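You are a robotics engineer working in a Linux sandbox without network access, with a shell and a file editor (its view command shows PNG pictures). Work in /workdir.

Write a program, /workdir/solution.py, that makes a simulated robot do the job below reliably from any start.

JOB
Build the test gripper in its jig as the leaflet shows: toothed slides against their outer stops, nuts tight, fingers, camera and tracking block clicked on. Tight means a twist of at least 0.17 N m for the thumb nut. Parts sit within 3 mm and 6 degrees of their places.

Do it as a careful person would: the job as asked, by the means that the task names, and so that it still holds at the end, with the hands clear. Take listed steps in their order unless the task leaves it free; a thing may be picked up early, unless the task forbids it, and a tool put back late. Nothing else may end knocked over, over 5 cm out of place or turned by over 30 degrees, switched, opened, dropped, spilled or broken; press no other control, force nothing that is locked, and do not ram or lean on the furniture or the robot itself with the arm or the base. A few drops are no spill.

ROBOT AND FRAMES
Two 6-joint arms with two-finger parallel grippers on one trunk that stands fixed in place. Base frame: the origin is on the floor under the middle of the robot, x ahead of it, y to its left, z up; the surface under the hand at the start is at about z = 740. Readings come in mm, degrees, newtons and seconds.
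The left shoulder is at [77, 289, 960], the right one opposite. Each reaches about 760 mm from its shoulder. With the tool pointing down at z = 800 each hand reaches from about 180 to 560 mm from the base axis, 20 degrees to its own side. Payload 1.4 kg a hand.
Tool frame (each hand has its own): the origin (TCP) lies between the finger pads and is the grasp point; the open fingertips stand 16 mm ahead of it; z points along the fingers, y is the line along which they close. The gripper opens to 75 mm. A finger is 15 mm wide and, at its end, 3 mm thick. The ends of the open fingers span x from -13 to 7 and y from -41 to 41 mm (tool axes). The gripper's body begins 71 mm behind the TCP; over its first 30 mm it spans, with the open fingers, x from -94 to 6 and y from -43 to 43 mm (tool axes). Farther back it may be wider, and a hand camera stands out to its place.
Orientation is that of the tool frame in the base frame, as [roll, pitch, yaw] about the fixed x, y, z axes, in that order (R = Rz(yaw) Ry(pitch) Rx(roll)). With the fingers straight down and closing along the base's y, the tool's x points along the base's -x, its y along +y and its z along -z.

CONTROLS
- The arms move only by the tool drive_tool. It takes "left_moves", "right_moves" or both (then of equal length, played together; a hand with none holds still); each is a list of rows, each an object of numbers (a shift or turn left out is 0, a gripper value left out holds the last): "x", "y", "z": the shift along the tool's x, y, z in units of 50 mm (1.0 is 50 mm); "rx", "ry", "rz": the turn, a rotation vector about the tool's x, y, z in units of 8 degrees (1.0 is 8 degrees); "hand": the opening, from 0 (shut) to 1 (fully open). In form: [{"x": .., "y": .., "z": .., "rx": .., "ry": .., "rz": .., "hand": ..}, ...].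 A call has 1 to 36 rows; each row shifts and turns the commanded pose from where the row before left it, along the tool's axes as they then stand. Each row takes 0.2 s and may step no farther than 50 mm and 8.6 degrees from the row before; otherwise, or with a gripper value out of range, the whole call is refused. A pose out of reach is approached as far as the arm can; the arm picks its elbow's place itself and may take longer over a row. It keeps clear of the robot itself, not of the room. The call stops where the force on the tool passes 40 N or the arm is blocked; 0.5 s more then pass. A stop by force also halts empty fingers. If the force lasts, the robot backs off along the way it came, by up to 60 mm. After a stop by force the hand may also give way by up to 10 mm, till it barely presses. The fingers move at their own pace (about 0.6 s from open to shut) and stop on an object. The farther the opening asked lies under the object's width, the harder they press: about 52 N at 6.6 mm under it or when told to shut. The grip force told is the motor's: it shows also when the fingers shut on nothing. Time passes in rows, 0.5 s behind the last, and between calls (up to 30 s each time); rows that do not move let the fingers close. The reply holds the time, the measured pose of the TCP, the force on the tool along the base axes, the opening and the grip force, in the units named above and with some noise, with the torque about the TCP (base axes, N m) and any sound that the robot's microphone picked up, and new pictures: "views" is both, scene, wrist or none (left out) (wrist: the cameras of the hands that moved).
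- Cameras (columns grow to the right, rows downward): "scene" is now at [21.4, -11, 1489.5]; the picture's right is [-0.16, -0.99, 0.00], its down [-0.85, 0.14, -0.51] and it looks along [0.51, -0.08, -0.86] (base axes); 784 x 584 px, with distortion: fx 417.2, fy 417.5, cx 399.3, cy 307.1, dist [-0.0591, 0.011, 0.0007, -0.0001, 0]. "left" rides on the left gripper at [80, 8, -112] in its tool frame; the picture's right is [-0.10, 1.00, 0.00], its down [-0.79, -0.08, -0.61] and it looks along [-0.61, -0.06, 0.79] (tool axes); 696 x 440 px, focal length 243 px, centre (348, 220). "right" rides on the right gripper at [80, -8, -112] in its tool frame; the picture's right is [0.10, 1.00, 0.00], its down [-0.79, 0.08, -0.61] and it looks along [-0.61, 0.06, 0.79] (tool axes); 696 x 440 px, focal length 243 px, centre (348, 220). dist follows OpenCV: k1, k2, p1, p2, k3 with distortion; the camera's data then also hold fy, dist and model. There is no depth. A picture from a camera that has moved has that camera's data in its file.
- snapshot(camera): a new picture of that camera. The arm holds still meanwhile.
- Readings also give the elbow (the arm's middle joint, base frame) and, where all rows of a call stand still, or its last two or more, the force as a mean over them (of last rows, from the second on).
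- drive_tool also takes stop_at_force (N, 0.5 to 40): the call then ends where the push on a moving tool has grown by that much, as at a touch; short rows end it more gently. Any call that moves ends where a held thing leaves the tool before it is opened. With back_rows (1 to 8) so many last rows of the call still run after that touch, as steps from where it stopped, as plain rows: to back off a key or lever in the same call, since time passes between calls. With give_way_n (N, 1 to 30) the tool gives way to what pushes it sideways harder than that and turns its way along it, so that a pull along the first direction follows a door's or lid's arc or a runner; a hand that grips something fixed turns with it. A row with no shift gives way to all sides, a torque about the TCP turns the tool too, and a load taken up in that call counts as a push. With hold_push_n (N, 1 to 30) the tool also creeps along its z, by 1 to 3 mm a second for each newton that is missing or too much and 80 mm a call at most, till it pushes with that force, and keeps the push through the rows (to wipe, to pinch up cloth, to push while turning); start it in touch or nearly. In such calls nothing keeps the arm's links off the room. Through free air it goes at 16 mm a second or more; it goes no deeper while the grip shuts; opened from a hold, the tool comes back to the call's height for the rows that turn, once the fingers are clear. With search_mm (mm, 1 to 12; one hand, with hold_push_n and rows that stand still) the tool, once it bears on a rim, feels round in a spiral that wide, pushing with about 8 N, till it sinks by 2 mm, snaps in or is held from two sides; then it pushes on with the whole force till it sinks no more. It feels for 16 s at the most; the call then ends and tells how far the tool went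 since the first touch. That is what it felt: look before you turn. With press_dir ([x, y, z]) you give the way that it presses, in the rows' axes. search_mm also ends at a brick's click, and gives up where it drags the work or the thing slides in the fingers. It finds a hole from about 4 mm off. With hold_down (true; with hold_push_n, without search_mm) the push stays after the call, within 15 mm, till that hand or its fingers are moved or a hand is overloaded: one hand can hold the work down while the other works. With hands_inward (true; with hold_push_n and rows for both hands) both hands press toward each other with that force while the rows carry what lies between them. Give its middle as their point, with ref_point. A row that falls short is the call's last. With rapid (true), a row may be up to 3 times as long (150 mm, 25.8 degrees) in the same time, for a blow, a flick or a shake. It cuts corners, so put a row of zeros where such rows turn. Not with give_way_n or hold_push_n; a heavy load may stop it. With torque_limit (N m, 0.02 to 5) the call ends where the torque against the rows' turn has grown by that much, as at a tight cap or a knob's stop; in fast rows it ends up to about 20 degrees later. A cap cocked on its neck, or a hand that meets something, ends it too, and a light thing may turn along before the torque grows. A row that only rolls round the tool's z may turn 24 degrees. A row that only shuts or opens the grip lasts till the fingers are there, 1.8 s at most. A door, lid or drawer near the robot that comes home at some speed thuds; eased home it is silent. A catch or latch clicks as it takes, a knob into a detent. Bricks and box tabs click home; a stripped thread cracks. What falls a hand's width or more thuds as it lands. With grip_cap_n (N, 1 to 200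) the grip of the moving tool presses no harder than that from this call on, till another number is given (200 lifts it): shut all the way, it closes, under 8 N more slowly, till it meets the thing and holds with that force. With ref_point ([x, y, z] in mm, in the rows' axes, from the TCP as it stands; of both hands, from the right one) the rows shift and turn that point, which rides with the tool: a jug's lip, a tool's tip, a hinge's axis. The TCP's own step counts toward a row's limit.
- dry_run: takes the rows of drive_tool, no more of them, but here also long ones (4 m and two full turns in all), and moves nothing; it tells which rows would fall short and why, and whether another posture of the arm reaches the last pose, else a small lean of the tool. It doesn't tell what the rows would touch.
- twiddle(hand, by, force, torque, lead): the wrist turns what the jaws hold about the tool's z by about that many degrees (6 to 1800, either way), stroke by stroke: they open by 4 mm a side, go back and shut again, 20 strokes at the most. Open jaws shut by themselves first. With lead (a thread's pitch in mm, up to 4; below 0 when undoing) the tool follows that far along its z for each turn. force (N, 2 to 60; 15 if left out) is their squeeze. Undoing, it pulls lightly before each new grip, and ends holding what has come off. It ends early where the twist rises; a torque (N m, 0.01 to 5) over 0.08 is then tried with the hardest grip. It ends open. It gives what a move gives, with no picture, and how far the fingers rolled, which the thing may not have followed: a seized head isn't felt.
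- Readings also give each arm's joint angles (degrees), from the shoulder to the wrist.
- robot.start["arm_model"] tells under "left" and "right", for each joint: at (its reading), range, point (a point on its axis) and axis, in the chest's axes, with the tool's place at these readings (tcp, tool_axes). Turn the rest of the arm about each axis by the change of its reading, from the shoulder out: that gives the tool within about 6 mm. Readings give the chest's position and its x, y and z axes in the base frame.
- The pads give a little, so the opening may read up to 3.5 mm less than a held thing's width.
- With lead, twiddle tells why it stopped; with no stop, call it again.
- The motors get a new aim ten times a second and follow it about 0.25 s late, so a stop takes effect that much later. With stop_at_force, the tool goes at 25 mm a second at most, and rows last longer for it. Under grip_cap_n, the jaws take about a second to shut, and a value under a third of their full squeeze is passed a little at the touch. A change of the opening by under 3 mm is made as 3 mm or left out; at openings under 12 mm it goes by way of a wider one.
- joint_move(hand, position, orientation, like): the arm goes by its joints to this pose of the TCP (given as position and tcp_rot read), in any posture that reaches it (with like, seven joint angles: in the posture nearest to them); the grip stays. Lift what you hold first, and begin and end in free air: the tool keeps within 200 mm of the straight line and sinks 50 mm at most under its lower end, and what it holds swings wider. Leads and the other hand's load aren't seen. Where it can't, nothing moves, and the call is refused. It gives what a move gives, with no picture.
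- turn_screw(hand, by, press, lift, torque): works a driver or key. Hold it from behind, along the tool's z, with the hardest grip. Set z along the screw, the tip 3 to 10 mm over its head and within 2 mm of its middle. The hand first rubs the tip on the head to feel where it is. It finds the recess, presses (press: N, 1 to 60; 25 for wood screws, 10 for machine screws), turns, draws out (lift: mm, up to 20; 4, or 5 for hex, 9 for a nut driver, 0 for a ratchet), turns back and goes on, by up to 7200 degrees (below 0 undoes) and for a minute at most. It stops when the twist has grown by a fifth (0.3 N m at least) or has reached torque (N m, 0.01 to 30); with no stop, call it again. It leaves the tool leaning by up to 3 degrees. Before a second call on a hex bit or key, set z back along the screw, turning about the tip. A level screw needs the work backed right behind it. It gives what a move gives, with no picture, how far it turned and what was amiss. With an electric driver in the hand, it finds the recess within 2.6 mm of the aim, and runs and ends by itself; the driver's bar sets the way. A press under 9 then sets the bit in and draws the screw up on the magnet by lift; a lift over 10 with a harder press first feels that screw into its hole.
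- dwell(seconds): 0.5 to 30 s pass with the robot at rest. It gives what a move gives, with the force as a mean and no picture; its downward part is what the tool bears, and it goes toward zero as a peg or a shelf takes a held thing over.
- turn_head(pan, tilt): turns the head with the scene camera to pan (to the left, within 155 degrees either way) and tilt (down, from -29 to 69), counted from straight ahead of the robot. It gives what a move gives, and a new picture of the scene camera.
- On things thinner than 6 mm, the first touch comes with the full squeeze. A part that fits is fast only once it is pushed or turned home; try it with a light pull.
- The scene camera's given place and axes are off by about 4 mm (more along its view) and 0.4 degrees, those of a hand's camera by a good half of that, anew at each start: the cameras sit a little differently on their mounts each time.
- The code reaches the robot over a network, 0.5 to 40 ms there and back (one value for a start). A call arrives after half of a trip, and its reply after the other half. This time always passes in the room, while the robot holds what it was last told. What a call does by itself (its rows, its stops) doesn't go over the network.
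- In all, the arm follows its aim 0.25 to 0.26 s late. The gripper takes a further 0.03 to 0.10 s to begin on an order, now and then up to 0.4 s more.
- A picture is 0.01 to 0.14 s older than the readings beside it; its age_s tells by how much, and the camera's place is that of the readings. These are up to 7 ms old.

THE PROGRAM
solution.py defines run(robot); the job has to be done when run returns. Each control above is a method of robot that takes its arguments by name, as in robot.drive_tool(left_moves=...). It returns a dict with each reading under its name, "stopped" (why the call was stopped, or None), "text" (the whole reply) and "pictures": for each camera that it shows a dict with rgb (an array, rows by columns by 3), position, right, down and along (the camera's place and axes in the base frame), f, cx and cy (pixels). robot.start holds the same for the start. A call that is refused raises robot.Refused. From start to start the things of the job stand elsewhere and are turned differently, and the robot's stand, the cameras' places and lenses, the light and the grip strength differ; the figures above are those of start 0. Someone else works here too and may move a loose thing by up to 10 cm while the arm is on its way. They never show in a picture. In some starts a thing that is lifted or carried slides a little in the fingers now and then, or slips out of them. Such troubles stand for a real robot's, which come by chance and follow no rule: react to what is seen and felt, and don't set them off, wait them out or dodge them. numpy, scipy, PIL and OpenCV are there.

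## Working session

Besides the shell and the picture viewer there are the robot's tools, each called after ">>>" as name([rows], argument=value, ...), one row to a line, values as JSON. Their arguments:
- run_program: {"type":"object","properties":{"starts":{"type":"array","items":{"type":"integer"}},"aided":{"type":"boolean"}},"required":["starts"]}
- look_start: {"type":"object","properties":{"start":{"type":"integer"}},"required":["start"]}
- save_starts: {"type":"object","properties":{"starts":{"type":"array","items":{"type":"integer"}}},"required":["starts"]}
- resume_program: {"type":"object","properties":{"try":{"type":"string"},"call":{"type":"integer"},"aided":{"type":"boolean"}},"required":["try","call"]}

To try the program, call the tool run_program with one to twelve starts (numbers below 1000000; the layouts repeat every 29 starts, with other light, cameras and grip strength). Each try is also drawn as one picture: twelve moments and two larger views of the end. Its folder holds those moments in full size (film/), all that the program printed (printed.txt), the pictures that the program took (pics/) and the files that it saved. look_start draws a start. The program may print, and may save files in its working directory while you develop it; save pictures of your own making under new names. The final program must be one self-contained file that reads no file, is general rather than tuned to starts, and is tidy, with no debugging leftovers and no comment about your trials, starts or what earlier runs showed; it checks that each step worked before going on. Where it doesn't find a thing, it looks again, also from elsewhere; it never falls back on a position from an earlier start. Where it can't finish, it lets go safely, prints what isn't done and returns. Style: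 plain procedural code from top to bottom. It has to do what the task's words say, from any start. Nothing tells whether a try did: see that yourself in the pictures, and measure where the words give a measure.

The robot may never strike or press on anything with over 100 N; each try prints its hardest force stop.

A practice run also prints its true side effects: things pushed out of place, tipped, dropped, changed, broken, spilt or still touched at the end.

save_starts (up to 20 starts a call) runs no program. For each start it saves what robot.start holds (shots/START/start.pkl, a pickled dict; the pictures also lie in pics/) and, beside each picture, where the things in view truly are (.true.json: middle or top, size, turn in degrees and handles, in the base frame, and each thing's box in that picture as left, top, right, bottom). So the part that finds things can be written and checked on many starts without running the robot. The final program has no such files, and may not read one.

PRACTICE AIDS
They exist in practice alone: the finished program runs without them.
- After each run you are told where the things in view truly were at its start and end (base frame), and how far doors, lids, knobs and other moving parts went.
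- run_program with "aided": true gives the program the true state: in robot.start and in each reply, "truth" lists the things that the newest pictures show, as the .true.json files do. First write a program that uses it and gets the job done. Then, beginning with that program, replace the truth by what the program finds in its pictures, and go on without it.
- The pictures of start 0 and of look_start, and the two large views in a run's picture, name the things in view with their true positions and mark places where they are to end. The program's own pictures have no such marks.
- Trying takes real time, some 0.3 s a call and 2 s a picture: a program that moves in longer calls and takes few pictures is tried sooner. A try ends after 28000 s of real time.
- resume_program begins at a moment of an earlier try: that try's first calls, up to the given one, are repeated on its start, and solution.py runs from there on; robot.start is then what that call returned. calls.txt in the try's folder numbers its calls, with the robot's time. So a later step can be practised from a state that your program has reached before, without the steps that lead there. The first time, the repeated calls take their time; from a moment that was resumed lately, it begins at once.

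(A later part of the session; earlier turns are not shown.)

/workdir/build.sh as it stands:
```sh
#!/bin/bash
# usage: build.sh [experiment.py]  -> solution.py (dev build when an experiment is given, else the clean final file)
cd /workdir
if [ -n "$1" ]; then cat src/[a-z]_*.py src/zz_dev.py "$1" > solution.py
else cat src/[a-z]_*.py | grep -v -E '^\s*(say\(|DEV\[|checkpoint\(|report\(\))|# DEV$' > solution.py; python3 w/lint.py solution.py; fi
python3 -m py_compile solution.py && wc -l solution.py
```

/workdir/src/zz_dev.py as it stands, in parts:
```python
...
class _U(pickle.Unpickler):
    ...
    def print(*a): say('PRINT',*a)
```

>>> run_program(starts=[2912,29013,58014,87015,116016,145018,290020,435022,580024,725025,870026,986028])

```text
start 2912: the program ran to its end; ended at 1523 s after 834 calls; force stops 0; side effects: none; picture: runs/074_start2912/film.png
truly, at the start (base frame, mm): servo motor middle [309.0, -211.0, 766.0], turned -84.0 degrees; driver card middle [565.0, -264.0, 762.0], turned -90.0 degrees; guide deck middle [327.0, 140.0, 752.0], turned -42.0 degrees; brass pinion middle [380.0, 12.0, 749.0], turned -124.0 degrees; toothed slide middle [427.0, -258.0, 753.0], turned 83.0 degrees; toothed slide middle [330.0, -351.0, 753.0], turned 130.0 degrees; slotted cover middle [573.0, 183.0, 748.0], turned 135.0 degrees; rubber fingertip middle [581.0, -27.0, 749.0], turned 67.0 degrees; rubber fingertip middle [668.0, -250.0, 749.0], turned -102.0 degrees; thumb nut middle [309.0, -4.0, 748.0], turned -151.0 degrees; gripper finger middle [480.0, -286.0, 748.0], turned 156.0 degrees; thumb nut middle [401.0, -143.0, 748.0], turned -46.0 degrees; gripper finger middle [447.0, -441.0, 748.0], turned -115.0 degrees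; wrist camera middle [346.0, -288.0, 752.0], turned -99.0 degrees; tracking block middle [460.0, 61.0, 752.0], turned -146.0 degrees; gripper housing middle [495.0, -70.0, 779.0], turned -90.0 degrees
truly, at the end (base frame, mm): guide deck middle [494.0, -71.0, 786.0], turned -90.0 degrees; brass pinion middle [495.0, -70.0, 800.0], turned 177.0 degrees; toothed slide middle [502.0, -54.0, 804.0], turned 90.0 degrees; slotted cover middle [495.0, -71.0, 807.0], turned 90.0 degrees; rubber fingertip middle [495.0, -98.0, 853.0], turned 89.0 degrees; rubber fingertip middle [495.0, -42.0, 853.0], turned -90.0 degrees; thumb nut middle [457.0, -71.0, 812.0], turned -162.0 degrees; gripper finger middle [494.0, -35.0, 832.0], turned 90.0 degrees; thumb nut middle [533.0, -71.0, 812.0], turned -127.0 degrees; gripper finger middle [495.0, -105.0, 832.0], turned -91.0 degrees; wrist camera middle [495.0, -141.0, 789.0], turned -90.0 degrees; tracking block middle [495.0, -1.0, 786.0], turned -90.0 degrees; tennis ball middle [562.0, 336.0, 777.0], turned -114.0 degrees
The servo is in place.
The driver card is in place.
The guide deck is in place.
The pinion is in place.
The left slide is in place.
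The right slide is in place.
The cover is in place.
The far thumb nut is in place.
The near thumb nut is in place.
The tracking block is in place.
The wrist camera is in place.
The left finger is in place.
The right finger is in place.
The left fingertip is in place.
The right fingertip is in place.
The gripper is built.

start 29013: the program ran to its end; ended at 1662 s after 891 calls; force stops 0; side effects: none; picture: runs/074_start29013/film.png
truly, at the start (base frame, mm): servo motor middle [656.0, 35.0, 766.0], turned -20.0 degrees; driver card middle [615.0, -264.0, 762.0], turned -90.0 degrees; guide deck middle [584.0, 294.0, 752.0], turned 20.0 degrees; brass pinion middle [431.0, 26.0, 749.0], turned -38.0 degrees; toothed slide middle [422.0, -174.0, 753.0], turned 78.0 degrees; toothed slide middle [455.0, -249.0, 753.0], turned 148.0 degrees; slotted cover middle [478.0, 151.0, 748.0], turned -18.0 degrees; rubber fingertip middle [553.0, -217.0, 749.0], turned 12.0 degrees; rubber fingertip middle [655.0, -150.0, 749.0], turned 29.0 degrees; thumb nut middle [428.0, -102.0, 748.0], turned 17.0 degrees; gripper finger middle [582.0, -305.0, 752.0], turned -96.0 degrees; thumb nut middle [359.0, -168.0, 748.0], turned 81.0 degrees; gripper finger middle [694.0, -312.0, 748.0], turned 124.0 degrees; wrist camera middle [459.0, -464.0, 752.0], turned -47.0 degrees; tracking block middle [370.0, 231.0, 752.0], turned 90.0 degrees; tennis ball middle [394.0, 359.0, 777.0], turned -67.0 degrees
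truly, at the end (base frame, mm): guide deck middle [544.0, -71.0, 786.0], turned 90.0 degrees; brass pinion middle [545.0, -71.0, 800.0], turned -90.0 degrees; toothed slide middle [552.0, -54.0, 804.0], turned 90.0 degrees; slotted cover middle [544.0, -71.0, 807.0], turned -90.0 degrees; rubber fingertip middle [545.0, -42.0, 853.0], turned -90.0 degrees; rubber fingertip middle [544.0, -100.0, 853.0], turned 90.0 degrees; thumb nut middle [583.0, -71.0, 812.0], turned 4.0 degrees; gripper finger middle [544.0, -35.0, 832.0], turned 90.0 degrees; thumb nut middle [507.0, -71.0, 812.0], turned 94.0 degrees; gripper finger middle [544.0, -107.0, 832.0], turned -90.0 degrees; wrist camera middle [545.0, -141.0, 789.0], turned -91.0 degrees; tracking block middle [545.0, -1.0, 786.0], turned -91.0 degrees; tennis ball middle [394.0, 359.0, 777.0], turned -67.0 degrees; small grey dish middle [394.0, 359.0, 750.0], turned -67.0 degrees
The servo is in place.
The driver card is in place.
The guide deck is in place.
The pinion is in place.
The left slide is in place.
The right slide is in place.
The cover is in place.
The far thumb nut is in place.
The near thumb nut is in place.
The tracking block is in place.
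The wrist camera is in place.
The left finger is in place.
The right finger is in place.
The left fingertip is in place.
The right fingertip is in place.
The gripper is built.

start 58014: the program ran to its end; ended at 1529 s after 839 calls; force stops 0; side effects: none; picture: runs/074_start58014/film.png
truly, at the start (base frame, mm): servo motor middle [423.0, 212.0, 766.0], turned 42.0 degrees; driver card middle [615.0, -114.0, 762.0], turned -90.0 degrees; guide deck middle [528.0, 261.0, 752.0], turned -114.0 degrees; brass pinion middle [409.0, 397.0, 749.0], turned -153.0 degrees; toothed slide middle [422.0, -96.0, 753.0], turned -175.0 degrees; toothed slide middle [486.0, -168.0, 753.0], turned -119.0 degrees; slotted cover middle [678.0, 240.0, 748.0], turned -179.0 degrees; rubber fingertip middle [669.0, -26.0, 749.0], turned -62.0 degrees; rubber fingertip middle [352.0, 12.0, 749.0], turned -95.0 degrees; thumb nut middle [442.0, 68.0, 748.0], turned 173.0 degrees; gripper finger middle [455.0, -23.0, 748.0], turned 141.0 degrees; thumb nut middle [347.0, -29.0, 748.0], turned -156.0 degrees; gripper finger middle [568.0, -189.0, 751.0], turned -105.0 degrees; wrist camera middle [520.0, -243.0, 752.0], turned -151.0 degrees; tracking block middle [604.0, 400.0, 752.0], turned -142.0 degrees; gripper housing middle [545.0, 80.0, 779.0], turned -90.0 degrees
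truly, at the end (base frame, mm): guide deck middle [544.0, 80.0, 786.0], turned -90.0 degrees; brass pinion middle [545.0, 80.0, 800.0], turned -91.0 degrees; toothed slide middle [553.0, 97.0, 804.0], turned 90.0 degrees; toothed slide middle [536.0, 64.0, 804.0], turned -90.0 degrees; slotted cover middle [544.0, 80.0, 807.0], turned 90.0 degrees; rubber fingertip middle [544.0, 52.0, 853.0], turned -90.0 degrees; rubber fingertip middle [545.0, 108.0, 853.0], turned -91.0 degrees; thumb nut middle [507.0, 80.0, 812.0], turned -78.0 degrees; gripper finger middle [545.0, 116.0, 832.0], turned 89.0 degrees; thumb nut middle [583.0, 80.0, 812.0], turned 74.0 degrees; gripper finger middle [544.0, 45.0, 832.0], turned -90.0 degrees; wrist camera middle [545.0, 10.0, 789.0], turned -90.0 degrees; tracking block middle [545.0, 150.0, 786.0], turned -90.0 degrees; tennis ball middle [570.0, 514.0, 777.0], turned -80.0 degrees; small grey dish middle [570.0, 514.0, 750.0], turned -80.0 degrees
The servo is in place.
The driver card is in place.
The guide deck is in place.
The pinion is in place.
The left slide is in place.
The right slide is in place.
The cover is in place.
The far thumb nut is in place.
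The near thumb nut is in place.
The tracking block is in place.
The wrist camera is in place.
The left finger is in place.
The right finger is in place.
The left fingertip is in place.
The right fingertip is in place.
The gripper is built.

start 87015: the program ran to its end; ended at 1660 s after 899 calls; force stops 0; side effects: none; picture: runs/074_start87015/film.png
truly, at the start (base frame, mm): servo motor middle [291.0, 112.0, 766.0], turned 127.0 degrees; driver card middle [565.0, -114.0, 762.0], turned -90.0 degrees; guide deck middle [406.0, 259.0, 752.0], turned 173.0 degrees; brass pinion middle [439.0, -74.0, 749.0], turned 38.0 degrees; toothed slide middle [384.0, -112.0, 753.0], turned -99.0 degrees; toothed slide middle [389.0, -330.0, 753.0], turned -7.0 degrees; slotted cover middle [630.0, 200.0, 748.0], turned -22.0 degrees; rubber fingertip middle [569.0, -344.0, 749.0], turned -32.0 degrees; rubber fingertip middle [466.0, -192.0, 749.0], turned -25.0 degrees; thumb nut middle [372.0, 116.0, 748.0], turned -144.0 degrees; gripper finger middle [565.0, -168.0, 772.0], turned -90.0 degrees; thumb nut middle [407.0, -6.0, 748.0], turned -19.0 degrees; gripper finger middle [584.0, -242.0, 753.0], turned 1.0 degrees; wrist camera middle [365.0, -189.0, 752.0], turned 163.0 degrees; tracking block middle [536.0, 378.0, 752.0], turned 179.0 degrees; gripper housing middle [495.0, 80.0, 779.0], turned -90.0 degrees
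truly, at the end (base frame, mm): guide deck middle [495.0, 80.0, 786.0], turned 90.0 degrees; brass pinion middle [495.0, 80.0, 800.0], turned 90.0 degrees; toothed slide middle [487.0, 63.0, 804.0], turned -90.0 degrees; toothed slide middle [503.0, 97.0, 804.0], turned 90.0 degrees; slotted cover middle [495.0, 80.0, 807.0], turned -90.0 degrees; rubber fingertip middle [495.0, 52.0, 853.0], turned -90.0 degrees; rubber fingertip middle [496.0, 109.0, 853.0], turned -89.0 degrees; thumb nut middle [533.0, 80.0, 812.0], turned 122.0 degrees; gripper finger middle [495.0, 116.0, 832.0], turned 91.0 degrees; thumb nut middle [457.0, 80.0, 812.0], turned -58.0 degrees; gripper finger middle [495.0, 44.0, 832.0], turned -90.0 degrees; wrist camera middle [495.0, 10.0, 789.0], turned -90.0 degrees; tracking block middle [495.0, 150.0, 786.0], turned -91.0 degrees; tennis ball middle [356.0, 418.0, 777.0], turned -66.0 degrees; small grey dish middle [356.0, 418.0, 750.0], turned -66.0 degrees
The servo is in place.
The driver card is in place.
The guide deck is in place.
The pinion is in place.
The left slide is in place.
The right slide is in place.
The cover is in place.
The far thumb nut is in place.
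The near thumb nut is in place.
The tracking block is in place.
The wrist camera is in place.
The left finger is in place.
The right finger is in place.
The left fingertip is in place.
The right fingertip is in place.
The gripper is built.

start 116016: the program ran to its end; ended at 364 s after 223 calls; force stops 0; side effects: gr rack0 is still touched; picture: runs/074_start116016/film.png
truly, at the start (base frame, mm): servo motor middle [377.0, 167.0, 766.0], turned -166.0 degrees; driver card middle [565.0, -314.0, 762.0], turned -90.0 degrees; guide deck middle [423.0, 61.0, 752.0], turned -54.0 degrees; brass pinion middle [375.0, 288.0, 749.0], turned 159.0 degrees; toothed slide middle [379.0, -272.0, 753.0], turned 130.0 degrees; toothed slide middle [452.0, -287.0, 753.0], turned -81.0 degrees; slotted cover middle [730.0, 87.0, 748.0], turned 63.0 degrees; rubber fingertip middle [632.0, -289.0, 749.0], turned 160.0 degrees; rubber fingertip middle [630.0, -379.0, 749.0], turned -101.0 degrees; thumb nut middle [298.0, -93.0, 748.0], turned -134.0 degrees; gripper finger middle [546.0, -347.0, 753.0], turned -81.0 degrees; thumb nut middle [384.0, -152.0, 748.0], turned -82.0 degrees; gripper finger middle [505.0, -530.0, 748.0], turned 180.0 degrees; wrist camera middle [463.0, -466.0, 752.0], turned 128.0 degrees; tracking block middle [603.0, 139.0, 752.0], turned 113.0 degrees; tennis ball middle [506.0, 328.0, 777.0], turned -101.0 degrees
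truly, at the end (base frame, mm): guide deck middle [495.0, -120.0, 787.0], turned -90.0 degrees; brass pinion middle [495.0, -120.0, 800.0], turned 88.0 degrees; toothed slide middle [362.0, 0.0, 771.0], turned 120.0 degrees; toothed slide middle [503.0, -103.0, 804.0], turned 90.0 degrees; slotted cover middle [730.0, 87.0, 748.0], turned 63.0 degrees; rubber fingertip middle [632.0, -289.0, 749.0], turned 160.0 degrees; rubber fingertip middle [630.0, -379.0, 749.0], turned -101.0 degrees; thumb nut middle [298.0, -93.0, 748.0], turned -134.0 degrees; gripper finger middle [546.0, -347.0, 753.0], turned -81.0 degrees; thumb nut middle [384.0, -152.0, 748.0], turned -82.0 degrees; gripper finger middle [505.0, -530.0, 748.0], turned 180.0 degrees; wrist camera middle [463.0, -466.0, 752.0], turned 128.0 degrees; tracking block middle [603.0, 139.0, 752.0], turned 113.0 degrees; gripper housing middle [495.0, -120.0, 779.0], turned -90.0 degrees; tennis ball middle [506.0, 328.0, 777.0], turned -101.0 degrees; small grey dish middle [506.0, 328.0, 750.0], turned -101.0 degrees
The servo is in place.
The driver card is in place.
The guide deck is in place.
The pinion is in place.
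The left slide is in place.
Trouble: the slide slipped out of the hand.
Trouble: the slide slipped out of the hand.
Trouble: the slide slipped out of the hand.
Trouble: the slide slipped out of the hand.
Trouble: the slide slipped out of the hand.
Trouble: the slide slipped out of the hand.
Trouble: the slide slipped out of the hand.
Stopped, as too many tries have failed. Not done: right slide, cover, far thumb nut, near thumb nut, tracking block, wrist camera, left finger, right finger, left fingertip, right fingertip, the last check of the slides.

start 145018: the program ran to its end; ended at 1509 s after 849 calls; force stops 0; side effects: none; picture: runs/074_start145018/film.png
truly, at the start (base frame, mm): servo motor middle [594.0, 61.0, 766.0], turned -121.0 degrees; driver card middle [565.0, -214.0, 762.0], turned -90.0 degrees; guide deck middle [468.0, 205.0, 752.0], turned 120.0 degrees; brass pinion middle [317.0, 179.0, 749.0], turned -45.0 degrees; toothed slide middle [350.0, -155.0, 753.0], turned 126.0 degrees; toothed slide middle [377.0, -435.0, 753.0], turned 15.0 degrees; slotted cover middle [621.0, 282.0, 748.0], turned -93.0 degrees; rubber fingertip middle [332.0, -27.0, 749.0], turned -159.0 degrees; rubber fingertip middle [412.0, -294.0, 749.0], turned 30.0 degrees; thumb nut middle [411.0, -101.0, 748.0], turned 174.0 degrees; gripper finger middle [508.0, -353.0, 748.0], turned 25.0 degrees; thumb nut middle [381.0, 5.0, 748.0], turned 11.0 degrees; gripper finger middle [591.0, -419.0, 748.0], turned -89.0 degrees; wrist camera middle [400.0, -248.0, 752.0], turned -170.0 degrees; tracking block middle [604.0, 137.0, 752.0], turned 9.0 degrees; gripper housing middle [495.0, -20.0, 779.0], turned -90.0 degrees
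truly, at the end (base frame, mm): guide deck middle [495.0, -20.0, 786.0], turned 90.0 degrees; brass pinion middle [495.0, -20.0, 800.0], turned -90.0 degrees; toothed slide middle [503.0, -3.0, 804.0], turned 90.0 degrees; slotted cover middle [495.0, -20.0, 807.0], turned -90.0 degrees; rubber fingertip middle [495.0, 9.0, 853.0], turned -90.0 degrees; rubber fingertip middle [494.0, -48.0, 853.0], turned 89.0 degrees; thumb nut middle [533.0, -20.0, 812.0], turned 151.0 degrees; gripper finger middle [495.0, 16.0, 832.0], turned 90.0 degrees; thumb nut middle [457.0, -20.0, 812.0], turned 113.0 degrees; gripper finger middle [494.0, -55.0, 832.0], turned -91.0 degrees; wrist camera middle [495.0, -90.0, 789.0], turned -90.0 degrees; tracking block middle [495.0, 50.0, 786.0], turned -90.0 degrees; tennis ball middle [362.0, 372.0, 777.0], turned -84.0 degrees; small grey dish middle [362.0, 372.0, 750.0], turned -84.0 degrees
The servo is in place.
The driver card is in place.
The guide deck is in place.
The pinion is in place.
The left slide is in place.
The right slide is in place.
The cover is in place.
The far thumb nut is in place.
Trouble: the nut has turned in the jaws, and its tilt can't be told from above.
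The near thumb nut is in place.
The tracking block is in place.
The wrist camera is in place.
The left finger is in place.
The right finger is in place.
The left fingertip is in place.
The right fingertip is in place.
The gripper is built.

start 290020: the program ran to its end; ended at 1828 s after 1045 calls; force stops 0; side effects: none; picture: runs/074_start290020/film.png
truly, at the start (base frame, mm): servo motor middle [545.0, 145.0, 766.0], turned 141.0 degrees; driver card middle [565.0, -214.0, 762.0], turned -90.0 degrees; guide deck middle [441.0, 165.0, 752.0], turned -85.0 degrees; brass pinion middle [387.0, -4.0, 749.0], turned -80.0 degrees; toothed slide middle [333.0, -168.0, 753.0], turned 27.0 degrees; toothed slide middle [385.0, -322.0, 753.0], turned -71.0 degrees; slotted cover middle [537.0, 331.0, 748.0], turned 115.0 degrees; rubber fingertip middle [469.0, -333.0, 749.0], turned 5.0 degrees; rubber fingertip middle [598.0, -152.0, 749.0], turned 120.0 degrees; thumb nut middle [367.0, 41.0, 748.0], turned -93.0 degrees; gripper finger middle [702.0, -254.0, 748.0], turned -176.0 degrees; thumb nut middle [330.0, -49.0, 748.0], turned 128.0 degrees; gripper finger middle [662.0, -280.0, 748.0], turned 179.0 degrees; wrist camera middle [451.0, -281.0, 752.0], turned 62.0 degrees; tracking block middle [413.0, 78.0, 752.0], turned -163.0 degrees; gripper housing middle [495.0, -20.0, 779.0], turned -90.0 degrees
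truly, at the end (base frame, mm): guide deck middle [494.0, -21.0, 786.0], turned -90.0 degrees; brass pinion middle [495.0, -21.0, 800.0], turned -179.0 degrees; toothed slide middle [503.0, -4.0, 804.0], turned 90.0 degrees; slotted cover middle [494.0, -21.0, 807.0], turned 90.0 degrees; rubber fingertip middle [495.0, 8.0, 853.0], turned 89.0 degrees; rubber fingertip middle [494.0, -50.0, 853.0], turned 89.0 degrees; thumb nut middle [533.0, -21.0, 812.0], turned -130.0 degrees; gripper finger middle [494.0, -57.0, 832.0], turned -91.0 degrees; thumb nut middle [457.0, -21.0, 812.0], turned 70.0 degrees; gripper finger middle [495.0, 15.0, 832.0], turned 89.0 degrees; wrist camera middle [495.0, -91.0, 789.0], turned -90.0 degrees; tracking block middle [495.0, 49.0, 786.0], turned -91.0 degrees; tennis ball middle [402.0, 413.0, 777.0], turned -98.0 degrees; small grey dish middle [402.0, 413.0, 750.0], turned -98.0 degrees
The servo is in place.
The driver card is in place.
The guide deck is in place.
The pinion is in place.
The left slide is in place.
The right slide is in place.
The cover is in place.
The far thumb nut is in place.
The near thumb nut is in place.
The tracking block is in place.
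Trouble: the wrist camera does not go in.
The wrist camera is in place.
The left finger is in place.
The right finger is in place.
The left fingertip is in place.
The right fingertip is in place.
The gripper is built.

start 435022: the program ran to its end; ended at 1639 s after 884 calls; force stops 0; side effects: none; picture: runs/074_start435022/film.png
truly, at the start (base frame, mm): servo motor middle [358.0, 255.0, 766.0], turned -113.0 degrees; driver card middle [565.0, -214.0, 762.0], turned -90.0 degrees; guide deck middle [479.0, 158.0, 752.0], turned -114.0 degrees; brass pinion middle [309.0, 147.0, 749.0], turned 60.0 degrees; toothed slide middle [344.0, -92.0, 753.0], turned 154.0 degrees; toothed slide middle [329.0, -285.0, 753.0], turned 107.0 degrees; slotted cover middle [647.0, 173.0, 748.0], turned -84.0 degrees; rubber fingertip middle [411.0, -300.0, 749.0], turned -95.0 degrees; rubber fingertip middle [376.0, -206.0, 749.0], turned -152.0 degrees; thumb nut middle [397.0, 2.0, 748.0], turned -166.0 degrees; gripper finger middle [543.0, -251.0, 753.0], turned 135.0 degrees; thumb nut middle [301.0, 67.0, 748.0], turned -38.0 degrees; gripper finger middle [659.0, -356.0, 748.0], turned -80.0 degrees; wrist camera middle [447.0, -353.0, 752.0], turned -64.0 degrees; tracking block middle [618.0, 262.0, 752.0], turned 154.0 degrees; tennis ball middle [462.0, 400.0, 777.0], turned -83.0 degrees
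truly, at the end (base frame, mm): guide deck middle [495.0, -21.0, 786.0], turned -90.0 degrees; brass pinion middle [495.0, -21.0, 800.0], turned 1.0 degrees; toothed slide middle [503.0, -3.0, 804.0], turned 90.0 degrees; slotted cover middle [495.0, -21.0, 807.0], turned -90.0 degrees; rubber fingertip middle [494.0, -50.0, 853.0], turned -90.0 degrees; rubber fingertip middle [495.0, 9.0, 853.0], turned -89.0 degrees; thumb nut middle [457.0, -20.0, 812.0], turned 136.0 degrees; gripper finger middle [495.0, 16.0, 832.0], turned 91.0 degrees; thumb nut middle [533.0, -21.0, 812.0], turned 158.0 degrees; gripper finger middle [494.0, -57.0, 832.0], turned -90.0 degrees; wrist camera middle [495.0, -91.0, 789.0], turned -91.0 degrees; tracking block middle [495.0, 49.0, 786.0], turned -91.0 degrees; tennis ball middle [462.0, 400.0, 777.0], turned -83.0 degrees; small grey dish middle [462.0, 400.0, 750.0], turned -83.0 degrees
The servo is in place.
The driver card is in place.
The guide deck is in place.
The pinion is in place.
The left slide is in place.
The right slide is in place.
The cover is in place.
The far thumb nut is in place.
The near thumb nut is in place.
The tracking block is in place.
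The wrist camera is in place.
The left finger is in place.
The right finger is in place.
The left fingertip is in place.
The right fingertip is in place.
The gripper is built.

start 580024: the program ran to its end; ended at 1670 s after 911 calls; force stops 0; side effects: none; picture: runs/074_start580024/film.png
truly, at the start (base frame, mm): servo motor middle [326.0, 250.0, 766.0], turned 17.0 degrees; driver card middle [565.0, -164.0, 762.0], turned -90.0 degrees; guide deck middle [655.0, -30.0, 752.0], turned 29.0 degrees; brass pinion middle [481.0, 300.0, 749.0], turned 48.0 degrees; toothed slide middle [382.0, -171.0, 753.0], turned 41.0 degrees; toothed slide middle [423.0, -257.0, 753.0], turned -115.0 degrees; slotted cover middle [649.0, 242.0, 748.0], turned 162.0 degrees; rubber fingertip middle [517.0, -98.0, 749.0], turned 119.0 degrees; rubber fingertip middle [667.0, -144.0, 749.0], turned -141.0 degrees; thumb nut middle [404.0, 72.0, 748.0], turned -32.0 degrees; gripper finger middle [617.0, -202.0, 749.0], turned 56.0 degrees; thumb nut middle [291.0, 30.0, 748.0], turned -24.0 degrees; gripper finger middle [600.0, -247.0, 752.0], turned -52.0 degrees; wrist camera middle [456.0, -147.0, 752.0], turned 5.0 degrees; tracking block middle [433.0, 352.0, 752.0], turned -17.0 degrees; gripper housing middle [495.0, 30.0, 779.0], turned -90.0 degrees
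truly, at the end (base frame, mm): guide deck middle [495.0, 29.0, 786.0], turned 90.0 degrees; slotted cover middle [495.0, 29.0, 807.0], turned 90.0 degrees; rubber fingertip middle [495.0, 58.0, 853.0], turned 91.0 degrees; rubber fingertip middle [495.0, 0.0, 853.0], turned -91.0 degrees; thumb nut middle [533.0, 29.0, 812.0], turned -163.0 degrees; gripper finger middle [495.0, -7.0, 832.0], turned -91.0 degrees; thumb nut middle [457.0, 29.0, 812.0], turned -91.0 degrees; gripper finger middle [495.0, 65.0, 832.0], turned 90.0 degrees; wrist camera middle [495.0, -41.0, 789.0], turned -91.0 degrees; tracking block middle [495.0, 99.0, 786.0], turned -90.0 degrees; tennis ball middle [522.0, 473.0, 777.0], turned -66.0 degrees; small grey dish middle [522.0, 473.0, 750.0], turned -66.0 degrees
The servo is in place.
The driver card is in place.
The guide deck is in place.
The pinion is in place.
The left slide is in place.
The right slide is in place.
The cover is in place.
The far thumb nut is in place.
The near thumb nut is in place.
The tracking block is in place.
The wrist camera is in place.
The left finger is in place.
The right finger is in place.
The left fingertip is in place.
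The right fingertip is in place.
Trouble: the finger is not where it was.
Trouble: the finger is not where it was.
Trouble: the finger is not where it was.
The gripper is built.

start 725025: the program ran to its end; ended at 2002 s after 1087 calls; force stops 0; side effects: none; picture: runs/074_start725025/film.png
truly, at the start (base frame, mm): servo motor middle [544.0, 228.0, 766.0], turned -154.0 degrees; driver card middle [665.0, -264.0, 762.0], turned -90.0 degrees; guide deck middle [445.0, 82.0, 752.0], turned -29.0 degrees; brass pinion middle [473.0, 239.0, 749.0], turned 48.0 degrees; toothed slide middle [546.0, -246.0, 753.0], turned 22.0 degrees; toothed slide middle [487.0, -446.0, 753.0], turned -35.0 degrees; slotted cover middle [714.0, 235.0, 748.0], turned 96.0 degrees; rubber fingertip middle [475.0, -216.0, 749.0], turned 73.0 degrees; rubber fingertip middle [595.0, -378.0, 749.0], turned -162.0 degrees; thumb nut middle [485.0, -164.0, 748.0], turned -85.0 degrees; gripper finger middle [732.0, -208.0, 748.0], turned 112.0 degrees; thumb nut middle [412.0, -109.0, 748.0], turned 54.0 degrees; gripper finger middle [562.0, -452.0, 748.0], turned 32.0 degrees; wrist camera middle [584.0, -305.0, 752.0], turned -136.0 degrees; tracking block middle [721.0, -85.0, 752.0], turned -126.0 degrees; tennis ball middle [490.0, 371.0, 777.0], turned -109.0 degrees
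truly, at the end (base frame, mm): guide deck middle [594.0, -71.0, 786.0], turned -90.0 degrees; brass pinion middle [595.0, -71.0, 800.0], turned -1.0 degrees; toothed slide middle [603.0, -55.0, 804.0], turned 90.0 degrees; slotted cover middle [594.0, -71.0, 807.0], turned 90.0 degrees; rubber fingertip middle [595.0, -43.0, 853.0], turned 91.0 degrees; rubber fingertip middle [595.0, -100.0, 853.0], turned -91.0 degrees; thumb nut middle [633.0, -71.0, 812.0], turned -69.0 degrees; gripper finger middle [595.0, -107.0, 832.0], turned -91.0 degrees; thumb nut middle [557.0, -71.0, 812.0], turned 64.0 degrees; gripper finger middle [595.0, -36.0, 832.0], turned 90.0 degrees; wrist camera middle [595.0, -141.0, 789.0], turned 90.0 degrees; tracking block middle [595.0, -1.0, 786.0], turned -90.0 degrees; tennis ball middle [490.0, 371.0, 777.0], turned -109.0 degrees; small grey dish middle [490.0, 371.0, 750.0], turned -109.0 degrees
The servo is in place.
The driver card is in place.
The guide deck is in place.
The pinion is in place.
The left slide is in place.
The right slide is in place.
The cover is in place.
The far thumb nut is in place.
The near thumb nut is in place.
The tracking block is in place.
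The wrist camera is in place.
The left finger is in place.
The right finger is in place.
The left fingertip is in place.
The right fingertip is in place.
The gripper is built.

start 870026: the program ran to its end; ended at 1716 s after 977 calls; force stops 0; side effects: none; picture: runs/074_start870026/film.png
truly, at the start (base frame, mm): servo motor middle [383.0, 120.0, 766.0], turned 122.0 degrees; driver card middle [565.0, -114.0, 762.0], turned -90.0 degrees; guide deck middle [323.0, 413.0, 752.0], turned -169.0 degrees; brass pinion middle [561.0, 349.0, 749.0], turned -141.0 degrees; toothed slide middle [360.0, -16.0, 753.0], turned -166.0 degrees; toothed slide middle [331.0, -236.0, 753.0], turned 99.0 degrees; slotted cover middle [514.0, 261.0, 748.0], turned 86.0 degrees; rubber fingertip middle [589.0, 139.0, 749.0], turned 96.0 degrees; rubber fingertip middle [649.0, 130.0, 749.0], turned 180.0 degrees; thumb nut middle [424.0, 266.0, 748.0], turned -148.0 degrees; gripper finger middle [584.0, -155.0, 753.0], turned -59.0 degrees; thumb nut middle [323.0, 59.0, 748.0], turned -27.0 degrees; gripper finger middle [584.0, -192.0, 753.0], turned 161.0 degrees; wrist camera middle [351.0, -142.0, 752.0], turned 55.0 degrees; tracking block middle [321.0, 310.0, 752.0], turned -29.0 degrees; gripper housing middle [495.0, 80.0, 779.0], turned -90.0 degrees
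truly, at the end (base frame, mm): guide deck middle [494.0, 80.0, 786.0], turned 90.0 degrees; brass pinion middle [495.0, 80.0, 800.0], turned 179.0 degrees; toothed slide middle [502.0, 96.0, 804.0], turned 90.0 degrees; slotted cover middle [495.0, 80.0, 807.0], turned -90.0 degrees; rubber fingertip middle [494.0, 108.0, 853.0], turned 90.0 degrees; rubber fingertip middle [495.0, 50.0, 853.0], turned 90.0 degrees; thumb nut middle [533.0, 79.0, 812.0], turned 31.0 degrees; gripper finger middle [494.0, 43.0, 832.0], turned -90.0 degrees; thumb nut middle [457.0, 80.0, 812.0], turned 90.0 degrees; gripper finger middle [494.0, 115.0, 832.0], turned 90.0 degrees; wrist camera middle [495.0, 9.0, 789.0], turned -90.0 degrees; tracking block middle [495.0, 149.0, 786.0], turned -90.0 degrees; tennis ball middle [457.0, 526.0, 777.0], turned -84.0 degrees; small grey dish middle [457.0, 526.0, 750.0], turned -84.0 degrees
The servo is in place.
The driver card is in place.
The guide deck is in place.
The pinion is in place.
The left slide is in place.
The right slide is in place.
The cover is in place.
The far thumb nut is in place.
The near thumb nut is in place.
The tracking block is in place.
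The wrist camera is in place.
The left finger is in place.
The right finger is in place.
The left fingertip is in place.
Trouble: the right fingertip does not go in.
The right fingertip is in place.
The gripper is built.

start 986028: the program ran to its end; ended at 1248 s after 671 calls; force stops 0; side effects: gr cube is still touched; picture: runs/074_start986028/film.png
truly, at the start (base frame, mm): servo motor middle [438.0, 299.0, 766.0], turned -167.0 degrees; driver card middle [565.0, -214.0, 762.0], turned -90.0 degrees; guide deck middle [456.0, 192.0, 752.0], turned -170.0 degrees; brass pinion middle [334.0, 55.0, 749.0], turned -19.0 degrees; toothed slide middle [486.0, -203.0, 753.0], turned 94.0 degrees; toothed slide middle [387.0, -197.0, 753.0], turned -157.0 degrees; slotted cover middle [635.0, 221.0, 748.0], turned 58.0 degrees; rubber fingertip middle [382.0, -127.0, 749.0], turned 65.0 degrees; rubber fingertip middle [606.0, 19.0, 749.0], turned 99.0 degrees; thumb nut middle [404.0, -18.0, 748.0], turned 17.0 degrees; gripper finger middle [643.0, -144.0, 748.0], turned 1.0 degrees; thumb nut middle [321.0, -174.0, 748.0], turned 119.0 degrees; gripper finger middle [543.0, -346.0, 753.0], turned -67.0 degrees; wrist camera middle [397.0, -341.0, 752.0], turned 72.0 degrees; tracking block middle [672.0, 13.0, 752.0], turned 15.0 degrees; tennis ball middle [438.0, 432.0, 777.0], turned -77.0 degrees
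truly, at the end (base frame, mm): guide deck middle [495.0, -20.0, 786.0], turned 89.0 degrees; toothed slide middle [503.0, -3.0, 804.0], turned 89.0 degrees; toothed slide middle [487.0, -36.0, 804.0], turned -91.0 degrees; slotted cover middle [495.0, -20.0, 807.0], turned 89.0 degrees; rubber fingertip middle [382.0, -127.0, 749.0], turned 65.0 degrees; rubber fingertip middle [606.0, 19.0, 749.0], turned 99.0 degrees; thumb nut middle [457.0, -20.0, 812.0], turned -32.0 degrees; gripper finger middle [643.0, -144.0, 748.0], turned 1.0 degrees; thumb nut middle [533.0, -20.0, 812.0], turned -18.0 degrees; gripper finger middle [543.0, -346.0, 753.0], turned -67.0 degrees; wrist camera middle [397.0, -341.0, 752.0], turned 72.0 degrees; tracking block middle [406.0, -252.0, 770.0], turned 79.0 degrees; gripper housing middle [495.0, -20.0, 779.0], turned -90.0 degrees
The servo is in place.
The driver card is in place.
The guide deck is in place.
The pinion is in place.
The left slide is in place.
The right slide is in place.
The cover is in place.
The far thumb nut is in place.
The near thumb nut is in place.
Trouble: the block slipped out of the hand.
Trouble: the block slipped out of the hand.
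Trouble: the block slipped out of the hand.
Trouble: the block slipped out of the hand.
Trouble: the block slipped out of the hand.
Trouble: the block slipped out of the hand.
Trouble: the block slipped out of the hand.
Stopped, as too many tries have failed. Not done: tracking block, wrist camera, left finger, right finger, left fingertip, right fingertip, the last check of the slides.
```

```bash
cd /workdir; for r in 116016 986028; do echo == $r; tail -42 runs/074_start$r/calls.txt | awk '{printf "%s:%s ", $1, $4} END {print ""}'; ls runs/074_start$r/pics | grep png | sort -n | tail -14 | tr '\n' ' '; done
python3 - <<'E'
import cv2,glob,numpy as np,os
rows=[]
for r in (116016,986028):
    fs=sorted(glob.glob(f'/workdir/runs/074_start{r}/pics/*.png'),key=lambda f:int(os.path.basename(f).split('_')[0]))
    fs=[f for f in fs if 'scene' not in f]
    sel=fs[-12:-6]+[fs[-1]]
    t=[]
    for f in sel:
        im=cv2.imread(f)[130:350,238:458].copy(); cv2.putText(im,os.path.basename(f)[:-4],(3,14),0,0.5,(255,0,255),1); t.append(im)
    rows.append(np.hstack(t))
cv2.imwrite('/workdir/w/a.png',np.vstack(rows))
E
```

```text
== 116016
182:drive_tool 183:snapshot 184:drive_tool 185:snapshot 186:drive_tool 187:drive_tool 188:snapshot 189:drive_tool 190:snapshot 191:drive_tool 192:drive_tool 193:snapshot 194:drive_tool 195:snapshot 196:drive_tool 197:snapshot 198:drive_tool 199:snapshot 200:drive_tool 201:drive_tool 202:snapshot 203:drive_tool 204:drive_tool 205:snapshot 206:drive_tool 207:drive_tool 208:snapshot 209:drive_tool 210:drive_tool 211:snapshot 212:drive_tool 213:drive_tool 214:snapshot 215:drive_tool 216:drive_tool 217:snapshot 218:drive_tool 219:drive_tool 220:snapshot 221:drive_tool 222:drive_tool 223:snapshot 
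216_right.png 219_scene.png 222_right.png 224_right.png 226_right.png 228_right.png 231_right.png 235_right.png 238_right.png 241_right.png 244_right.png 247_right.png 250_right.png 253_right.png == 986028
630:drive_tool 631:drive_tool 632:snapshot 633:drive_tool 634:snapshot 635:drive_tool 636:drive_tool 637:snapshot 638:drive_tool 639:snapshot 640:drive_tool 641:snapshot 642:drive_tool 643:drive_tool 644:snapshot 645:drive_tool 646:drive_tool 647:snapshot 648:drive_tool 649:drive_tool 650:drive_tool 651:snapshot 652:drive_tool 653:drive_tool 654:drive_tool 655:snapshot 656:drive_tool 657:drive_tool 658:drive_tool 659:snapshot 660:drive_tool 661:drive_tool 662:drive_tool 663:snapshot 664:drive_tool 665:drive_tool 666:drive_tool 667:snapshot 668:drive_tool 669:drive_tool 670:drive_tool 671:snapshot 
668_right.png 685_right.png 687_scene.png 690_left.png 692_left.png 694_left.png 697_left.png 700_left.png 704_left.png 708_left.png 712_left.png 716_left.png 720_left.png 725_left.png 
```

View /workdir/w/a.png

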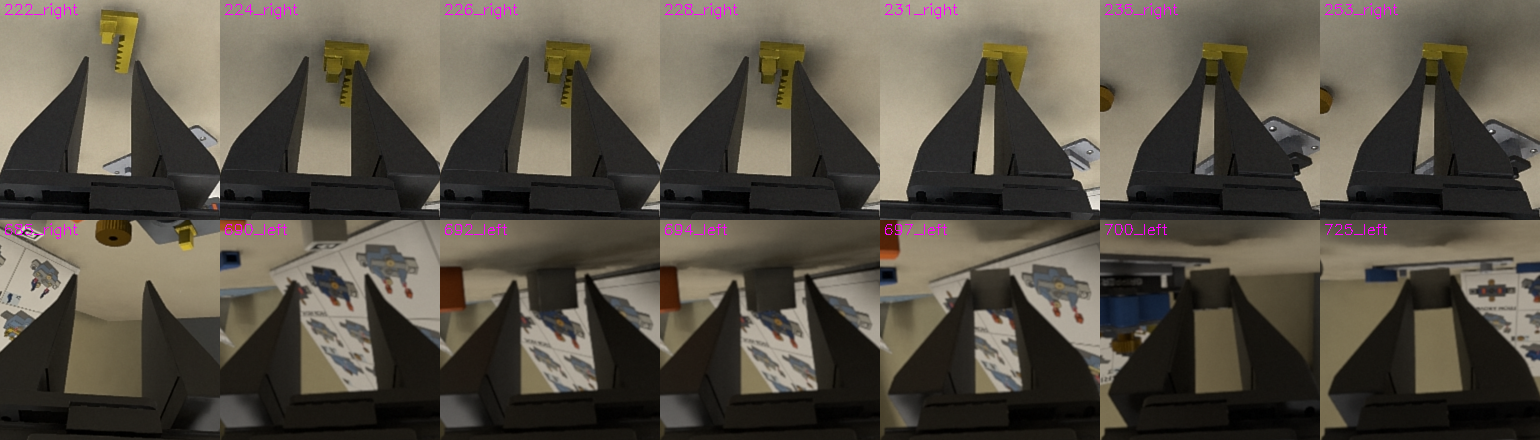

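```bash
cd /workdir && cat > solution.py <<'E'
def run(robot):
    s = robot.start
    print([(k, s[k]) for k in s if "grip_width" in k or "grasp" in k or k == "time"])
    for _ in range(3):
        s = robot.dwell(seconds=0.5)
        print([(k, s[k]) for k in s if "grip_width" in k or "grasp" in k or k == "time"])
E
sed -n '196,203p' runs/074_start116016/calls.txt; sed -n '639,645p' runs/074_start986028/calls.txt; grep -n '"width"\]' src/*.py
```

```text
196 337.2 s drive_tool
197 337.2 s snapshot
198 340.6 s drive_tool
199 340.6 s snapshot
200 342.1 s drive_tool
201 344.0 s drive_tool
202 344.0 s snapshot
203 348.3 s drive_tool
639 1199.1 s snapshot
640 1202.9 s drive_tool
641 1202.9 s snapshot
642 1204.6 s drive_tool
643 1206.1 s drive_tool
644 1206.1 s snapshot
645 1213.4 s drive_tool
src/k_work.py:92:    say('  width',ARMS[hand]["opening"],plan["width"],DEV['last'][hand+'_grasp_force'])
src/k_work.py:93:    excess = ARMS[hand]["opening"] - plan["width"]
src/k_work.py:99:    ARMS[hand]["width"] = ARMS[hand]["opening"]
src/k_work.py:120:    if held_by(hand) is not thing or ARMS[hand]["opening"] < ARMS[hand]["width"] - 3:
```

>>> resume_program(try="074_start116016", call=200)

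```text
start 116016: the program ran to its end; ended at 345 s after 3 calls; force stops 0; side effects: gr rack0 is still touched; picture: runs/075_start116016/film.png
truly, at the start (base frame, mm): servo motor middle [377.0, 167.0, 766.0], turned -166.0 degrees; driver card middle [565.0, -314.0, 762.0], turned -90.0 degrees; guide deck middle [423.0, 61.0, 752.0], turned -54.0 degrees; brass pinion middle [375.0, 288.0, 749.0], turned 159.0 degrees; toothed slide middle [379.0, -272.0, 753.0], turned 130.0 degrees; toothed slide middle [452.0, -287.0, 753.0], turned -81.0 degrees; slotted cover middle [730.0, 87.0, 748.0], turned 63.0 degrees; rubber fingertip middle [632.0, -289.0, 749.0], turned 160.0 degrees; rubber fingertip middle [630.0, -379.0, 749.0], turned -101.0 degrees; thumb nut middle [298.0, -93.0, 748.0], turned -134.0 degrees; gripper finger middle [546.0, -347.0, 753.0], turned -81.0 degrees; thumb nut middle [384.0, -152.0, 748.0], turned -82.0 degrees; gripper finger middle [505.0, -530.0, 748.0], turned 180.0 degrees; wrist camera middle [463.0, -466.0, 752.0], turned 128.0 degrees; tracking block middle [603.0, 139.0, 752.0], turned 113.0 degrees; tennis ball middle [506.0, 328.0, 777.0], turned -101.0 degrees
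truly, at the end (base frame, mm): servo motor middle [495.0, -130.0, 776.0], turned -91.0 degrees; driver card middle [495.0, -94.0, 767.0], turned -90.0 degrees; guide deck middle [495.0, -120.0, 787.0], turned -90.0 degrees; brass pinion middle [495.0, -120.0, 800.0], turned 88.0 degrees; toothed slide middle [380.0, -272.0, 753.0], turned 130.0 degrees; toothed slide middle [503.0, -103.0, 804.0], turned 90.0 degrees; slotted cover middle [730.0, 87.0, 748.0], turned 63.0 degrees; rubber fingertip middle [632.0, -289.0, 749.0], turned 160.0 degrees; rubber fingertip middle [630.0, -379.0, 749.0], turned -101.0 degrees; thumb nut middle [298.0, -93.0, 748.0], turned -134.0 degrees; gripper finger middle [546.0, -347.0, 753.0], turned -81.0 degrees; thumb nut middle [384.0, -152.0, 748.0], turned -82.0 degrees; gripper finger middle [505.0, -530.0, 748.0], turned 180.0 degrees; wrist camera middle [463.0, -466.0, 752.0], turned 128.0 degrees; tracking block middle [603.0, 139.0, 752.0], turned 113.0 degrees; gripper housing middle [495.0, -120.0, 779.0], turned -90.0 degrees
[('time', 342.1), ('left_grip_width', 32.6), ('left_grasp_force', 0.1), ('right_grip_width', 10.6), ('right_grasp_force', 53.0)]
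[('time', 343.1), ('left_grip_width', 32.6), ('left_grasp_force', 0.1), ('right_grip_width', 10.6), ('right_grasp_force', 52.9)]
[('time', 344.1), ('left_grip_width', 32.6), ('left_grasp_force', 0.1), ('right_grip_width', 10.6), ('right_grasp_force', 53.1)]
[('time', 345.1), ('left_grip_width', 32.6), ('left_grasp_force', 0.1), ('right_grip_width', 10.6), ('right_grasp_force', 52.7)]
```

>>> resume_program(try="074_start116016", call=201)

```text
start 116016: the program ran to its end; ended at 347 s after 3 calls; force stops 0; side effects: gr rack0 is still touched; picture: runs/076_start116016/film.png
truly, at the start (base frame, mm): servo motor middle [377.0, 167.0, 766.0], turned -166.0 degrees; driver card middle [565.0, -314.0, 762.0], turned -90.0 degrees; guide deck middle [423.0, 61.0, 752.0], turned -54.0 degrees; brass pinion middle [375.0, 288.0, 749.0], turned 159.0 degrees; toothed slide middle [379.0, -272.0, 753.0], turned 130.0 degrees; toothed slide middle [452.0, -287.0, 753.0], turned -81.0 degrees; slotted cover middle [730.0, 87.0, 748.0], turned 63.0 degrees; rubber fingertip middle [632.0, -289.0, 749.0], turned 160.0 degrees; rubber fingertip middle [630.0, -379.0, 749.0], turned -101.0 degrees; thumb nut middle [298.0, -93.0, 748.0], turned -134.0 degrees; gripper finger middle [546.0, -347.0, 753.0], turned -81.0 degrees; thumb nut middle [384.0, -152.0, 748.0], turned -82.0 degrees; gripper finger middle [505.0, -530.0, 748.0], turned 180.0 degrees; wrist camera middle [463.0, -466.0, 752.0], turned 128.0 degrees; tracking block middle [603.0, 139.0, 752.0], turned 113.0 degrees; tennis ball middle [506.0, 328.0, 777.0], turned -101.0 degrees
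truly, at the end (base frame, mm): guide deck middle [495.0, -120.0, 787.0], turned -90.0 degrees; brass pinion middle [495.0, -120.0, 800.0], turned 88.0 degrees; toothed slide middle [378.0, -272.0, 780.0], turned 130.0 degrees; toothed slide middle [503.0, -103.0, 804.0], turned 90.0 degrees; slotted cover middle [730.0, 87.0, 748.0], turned 63.0 degrees; rubber fingertip middle [632.0, -289.0, 749.0], turned 160.0 degrees; thumb nut middle [298.0, -93.0, 748.0], turned -134.0 degrees; gripper finger middle [546.0, -347.0, 753.0], turned -81.0 degrees; thumb nut middle [384.0, -152.0, 748.0], turned -82.0 degrees; gripper finger middle [505.0, -530.0, 748.0], turned 180.0 degrees; wrist camera middle [463.0, -466.0, 752.0], turned 128.0 degrees; tracking block middle [603.0, 139.0, 752.0], turned 113.0 degrees; gripper housing middle [495.0, -120.0, 779.0], turned -90.0 degrees; tennis ball middle [506.0, 328.0, 777.0], turned -101.0 degrees; small grey dish middle [506.0, 328.0, 750.0], turned -101.0 degrees; gripper leaflet middle [807.0, -245.0, 873.0], turned -103.0 degrees
[('time', 344.0), ('left_grip_width', 32.6), ('left_grasp_force', 0.0), ('right_grip_width', 6.8), ('right_grasp_force', 52.5)]
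[('time', 345.0), ('left_grip_width', 32.6), ('left_grasp_force', 0.0), ('right_grip_width', 6.8), ('right_grasp_force', 52.9)]
[('time', 346.0), ('left_grip_width', 32.6), ('left_grasp_force', 0.1), ('right_grip_width', 6.8), ('right_grasp_force', 53.0)]
[('time', 347.0), ('left_grip_width', 32.6), ('left_grasp_force', 0.0), ('right_grip_width', 6.8), ('right_grasp_force', 53.4)]
```

```bash
cd /workdir && ./build.sh > /dev/null; sed -n '9,75p' src/i_look.py | grep -v -E '^\s*(say\(|DEV\[)'; grep -n -A14 "^def lose" src/*.py | cut -d- -f3- ; grep -n -A10 "^def forget" src/*.py | cut -d- -f3-; cat runs/0{58,60,61,69}_start*/out.txt | grep -E "  width " | awk '{e=$5-$6; h[int(e+10.5)-10]++} END {for(k in h) print k, h[k]}' | sort -n | tr '\n' ';'
```

```text
def snapshot(camera):
    return dict(make_view(call("snapshot", camera=camera)["pictures"][camera]), camera=camera)


def play_of(thing):
    """The covariance by which a thing may have slid since it was last seen. Between the jaws it sinks and swings."""
    if not is_held(thing) or "play" in thing:
        return doubt_about(thing, np.eye(4), thing.get("play", np.zeros(6)))
    sinking = np.r_[place_of(thing["parent"])[2, :3] * [3, 0, 3], 0, 0, 0]
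    A = adjoint(inverse(thing["pose"]) @ shift(z=6))
    return A @ (variance([1, 0.3, 1, 0.5, 6, 0.5]) + np.outer(sinking, sinking)) @ A.T


def measure(view, thing):
    """Takes in where a picture shows a thing. Returns True if it is there, False if not, None if it can't be told."""
    fit, play = fit_located(view, thing["shape"], located(thing)), play_of(thing)
    enough = enough_of(thing["kind"])

    def is_good(fit):
        return fit and fit["met"] > enough and fit["surprise"] < 35

    thing["met"] = fit["met"] if fit else 0.0
    if not fit:
        return None
    slid = fit_located(view, thing["shape"], located(thing), play) if play.any() else None
    if (is_good(slid) and slid["met"] > fit["met"] + 0.05 + 0.014 * length(slid["twist"])
            and likelihood(slid, play) > likelihood(slid) + 2):
        WORLD["cov"][thing["slot"], thing["slot"]] += play
        fit, thing["met"] = slid, slid["met"]
    if is_good(fit):
        take_in(fit)
        return True
    fill, shown = colour_fill(view, thing["kind"], place_of(thing))
    return False if shown > 0.5 and (fit["met"] < enough - 0.12 or fill < 0.25) else None


def look(camera):
    """A new picture, in which the known things are measured. Loose parts that are plainly gone are forgotten.
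    A false fit spoils those that follow it, so where some fail, they are made again in another order."""
    view = snapshot(camera)
    back = inverse(camera_located(view)[0])
    ahead = []
    for thing in THINGS:
        seen = apply(back, middle_of(thing))
        thing.update(seen=None, range=length(seen))
        near = camera == "scene" or thing["range"] < 250 + 2 * thing["shape"]["reach"]
        if near and seen[2] > 0 and thing["kind"] not in ("table", "leaflet"):
            ahead.append(thing)
    before, passes = belief(), []
    for order in (lambda thing: (thing["kind"] != "housing", -thing["shape"]["reach"]),
                  lambda thing: (not is_loose(thing), thing["range"])):
        believe(*before)
        results = [(thing, measure(view, thing)) for thing in sorted(ahead, key=order)]
        passes.append((sum(thing["met"] for thing in ahead), results, belief()))
        if camera == "scene" or all(seen or not thing["met"] for thing, seen in results):
            break
    _, results, best = max(passes, key=lambda outcome: outcome[0])
    believe(*best)
    for thing, seen in results:
        thing["seen"] = seen
        if seen is False:
            lose(thing)
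    return view


src/f_world.py:212:def lose(thing):
    """Gives up a loose part as known, so that it is sought anew; until then the arms keep off its place."""
    if any(other is thing for other in THINGS) and is_loose(thing):
        forget(thing)
        WORLD["clutter"].append((thing["shape"], thing["pose"]))


def hand_over(thing, parent):
    """Makes a thing ride with another parent from where it is."""
    T, rates = relative(located(parent), located(thing))
    change = np.eye(6 * SLOTS)
    change[thing["slot"]] = rates
    WORLD["cov"] = change @ WORLD["cov"] @ change.T
    thing.update(pose=T, parent=parent)

src/f_world.py:208:def forget(thing):
    THINGS[:] = [other for other in THINGS if other is not thing]


def lose(thing):
    """Gives up a loose part as known, so that it is sought anew; until then the arms keep off its place."""
    if any(other is thing for other in THINGS) and is_loose(thing):
        forget(thing)
        WORLD["clutter"].append((thing["shape"], thing["pose"]))


-22 3;-3 38;-2 75;-1 729;0 73;1 1;3 1;
```

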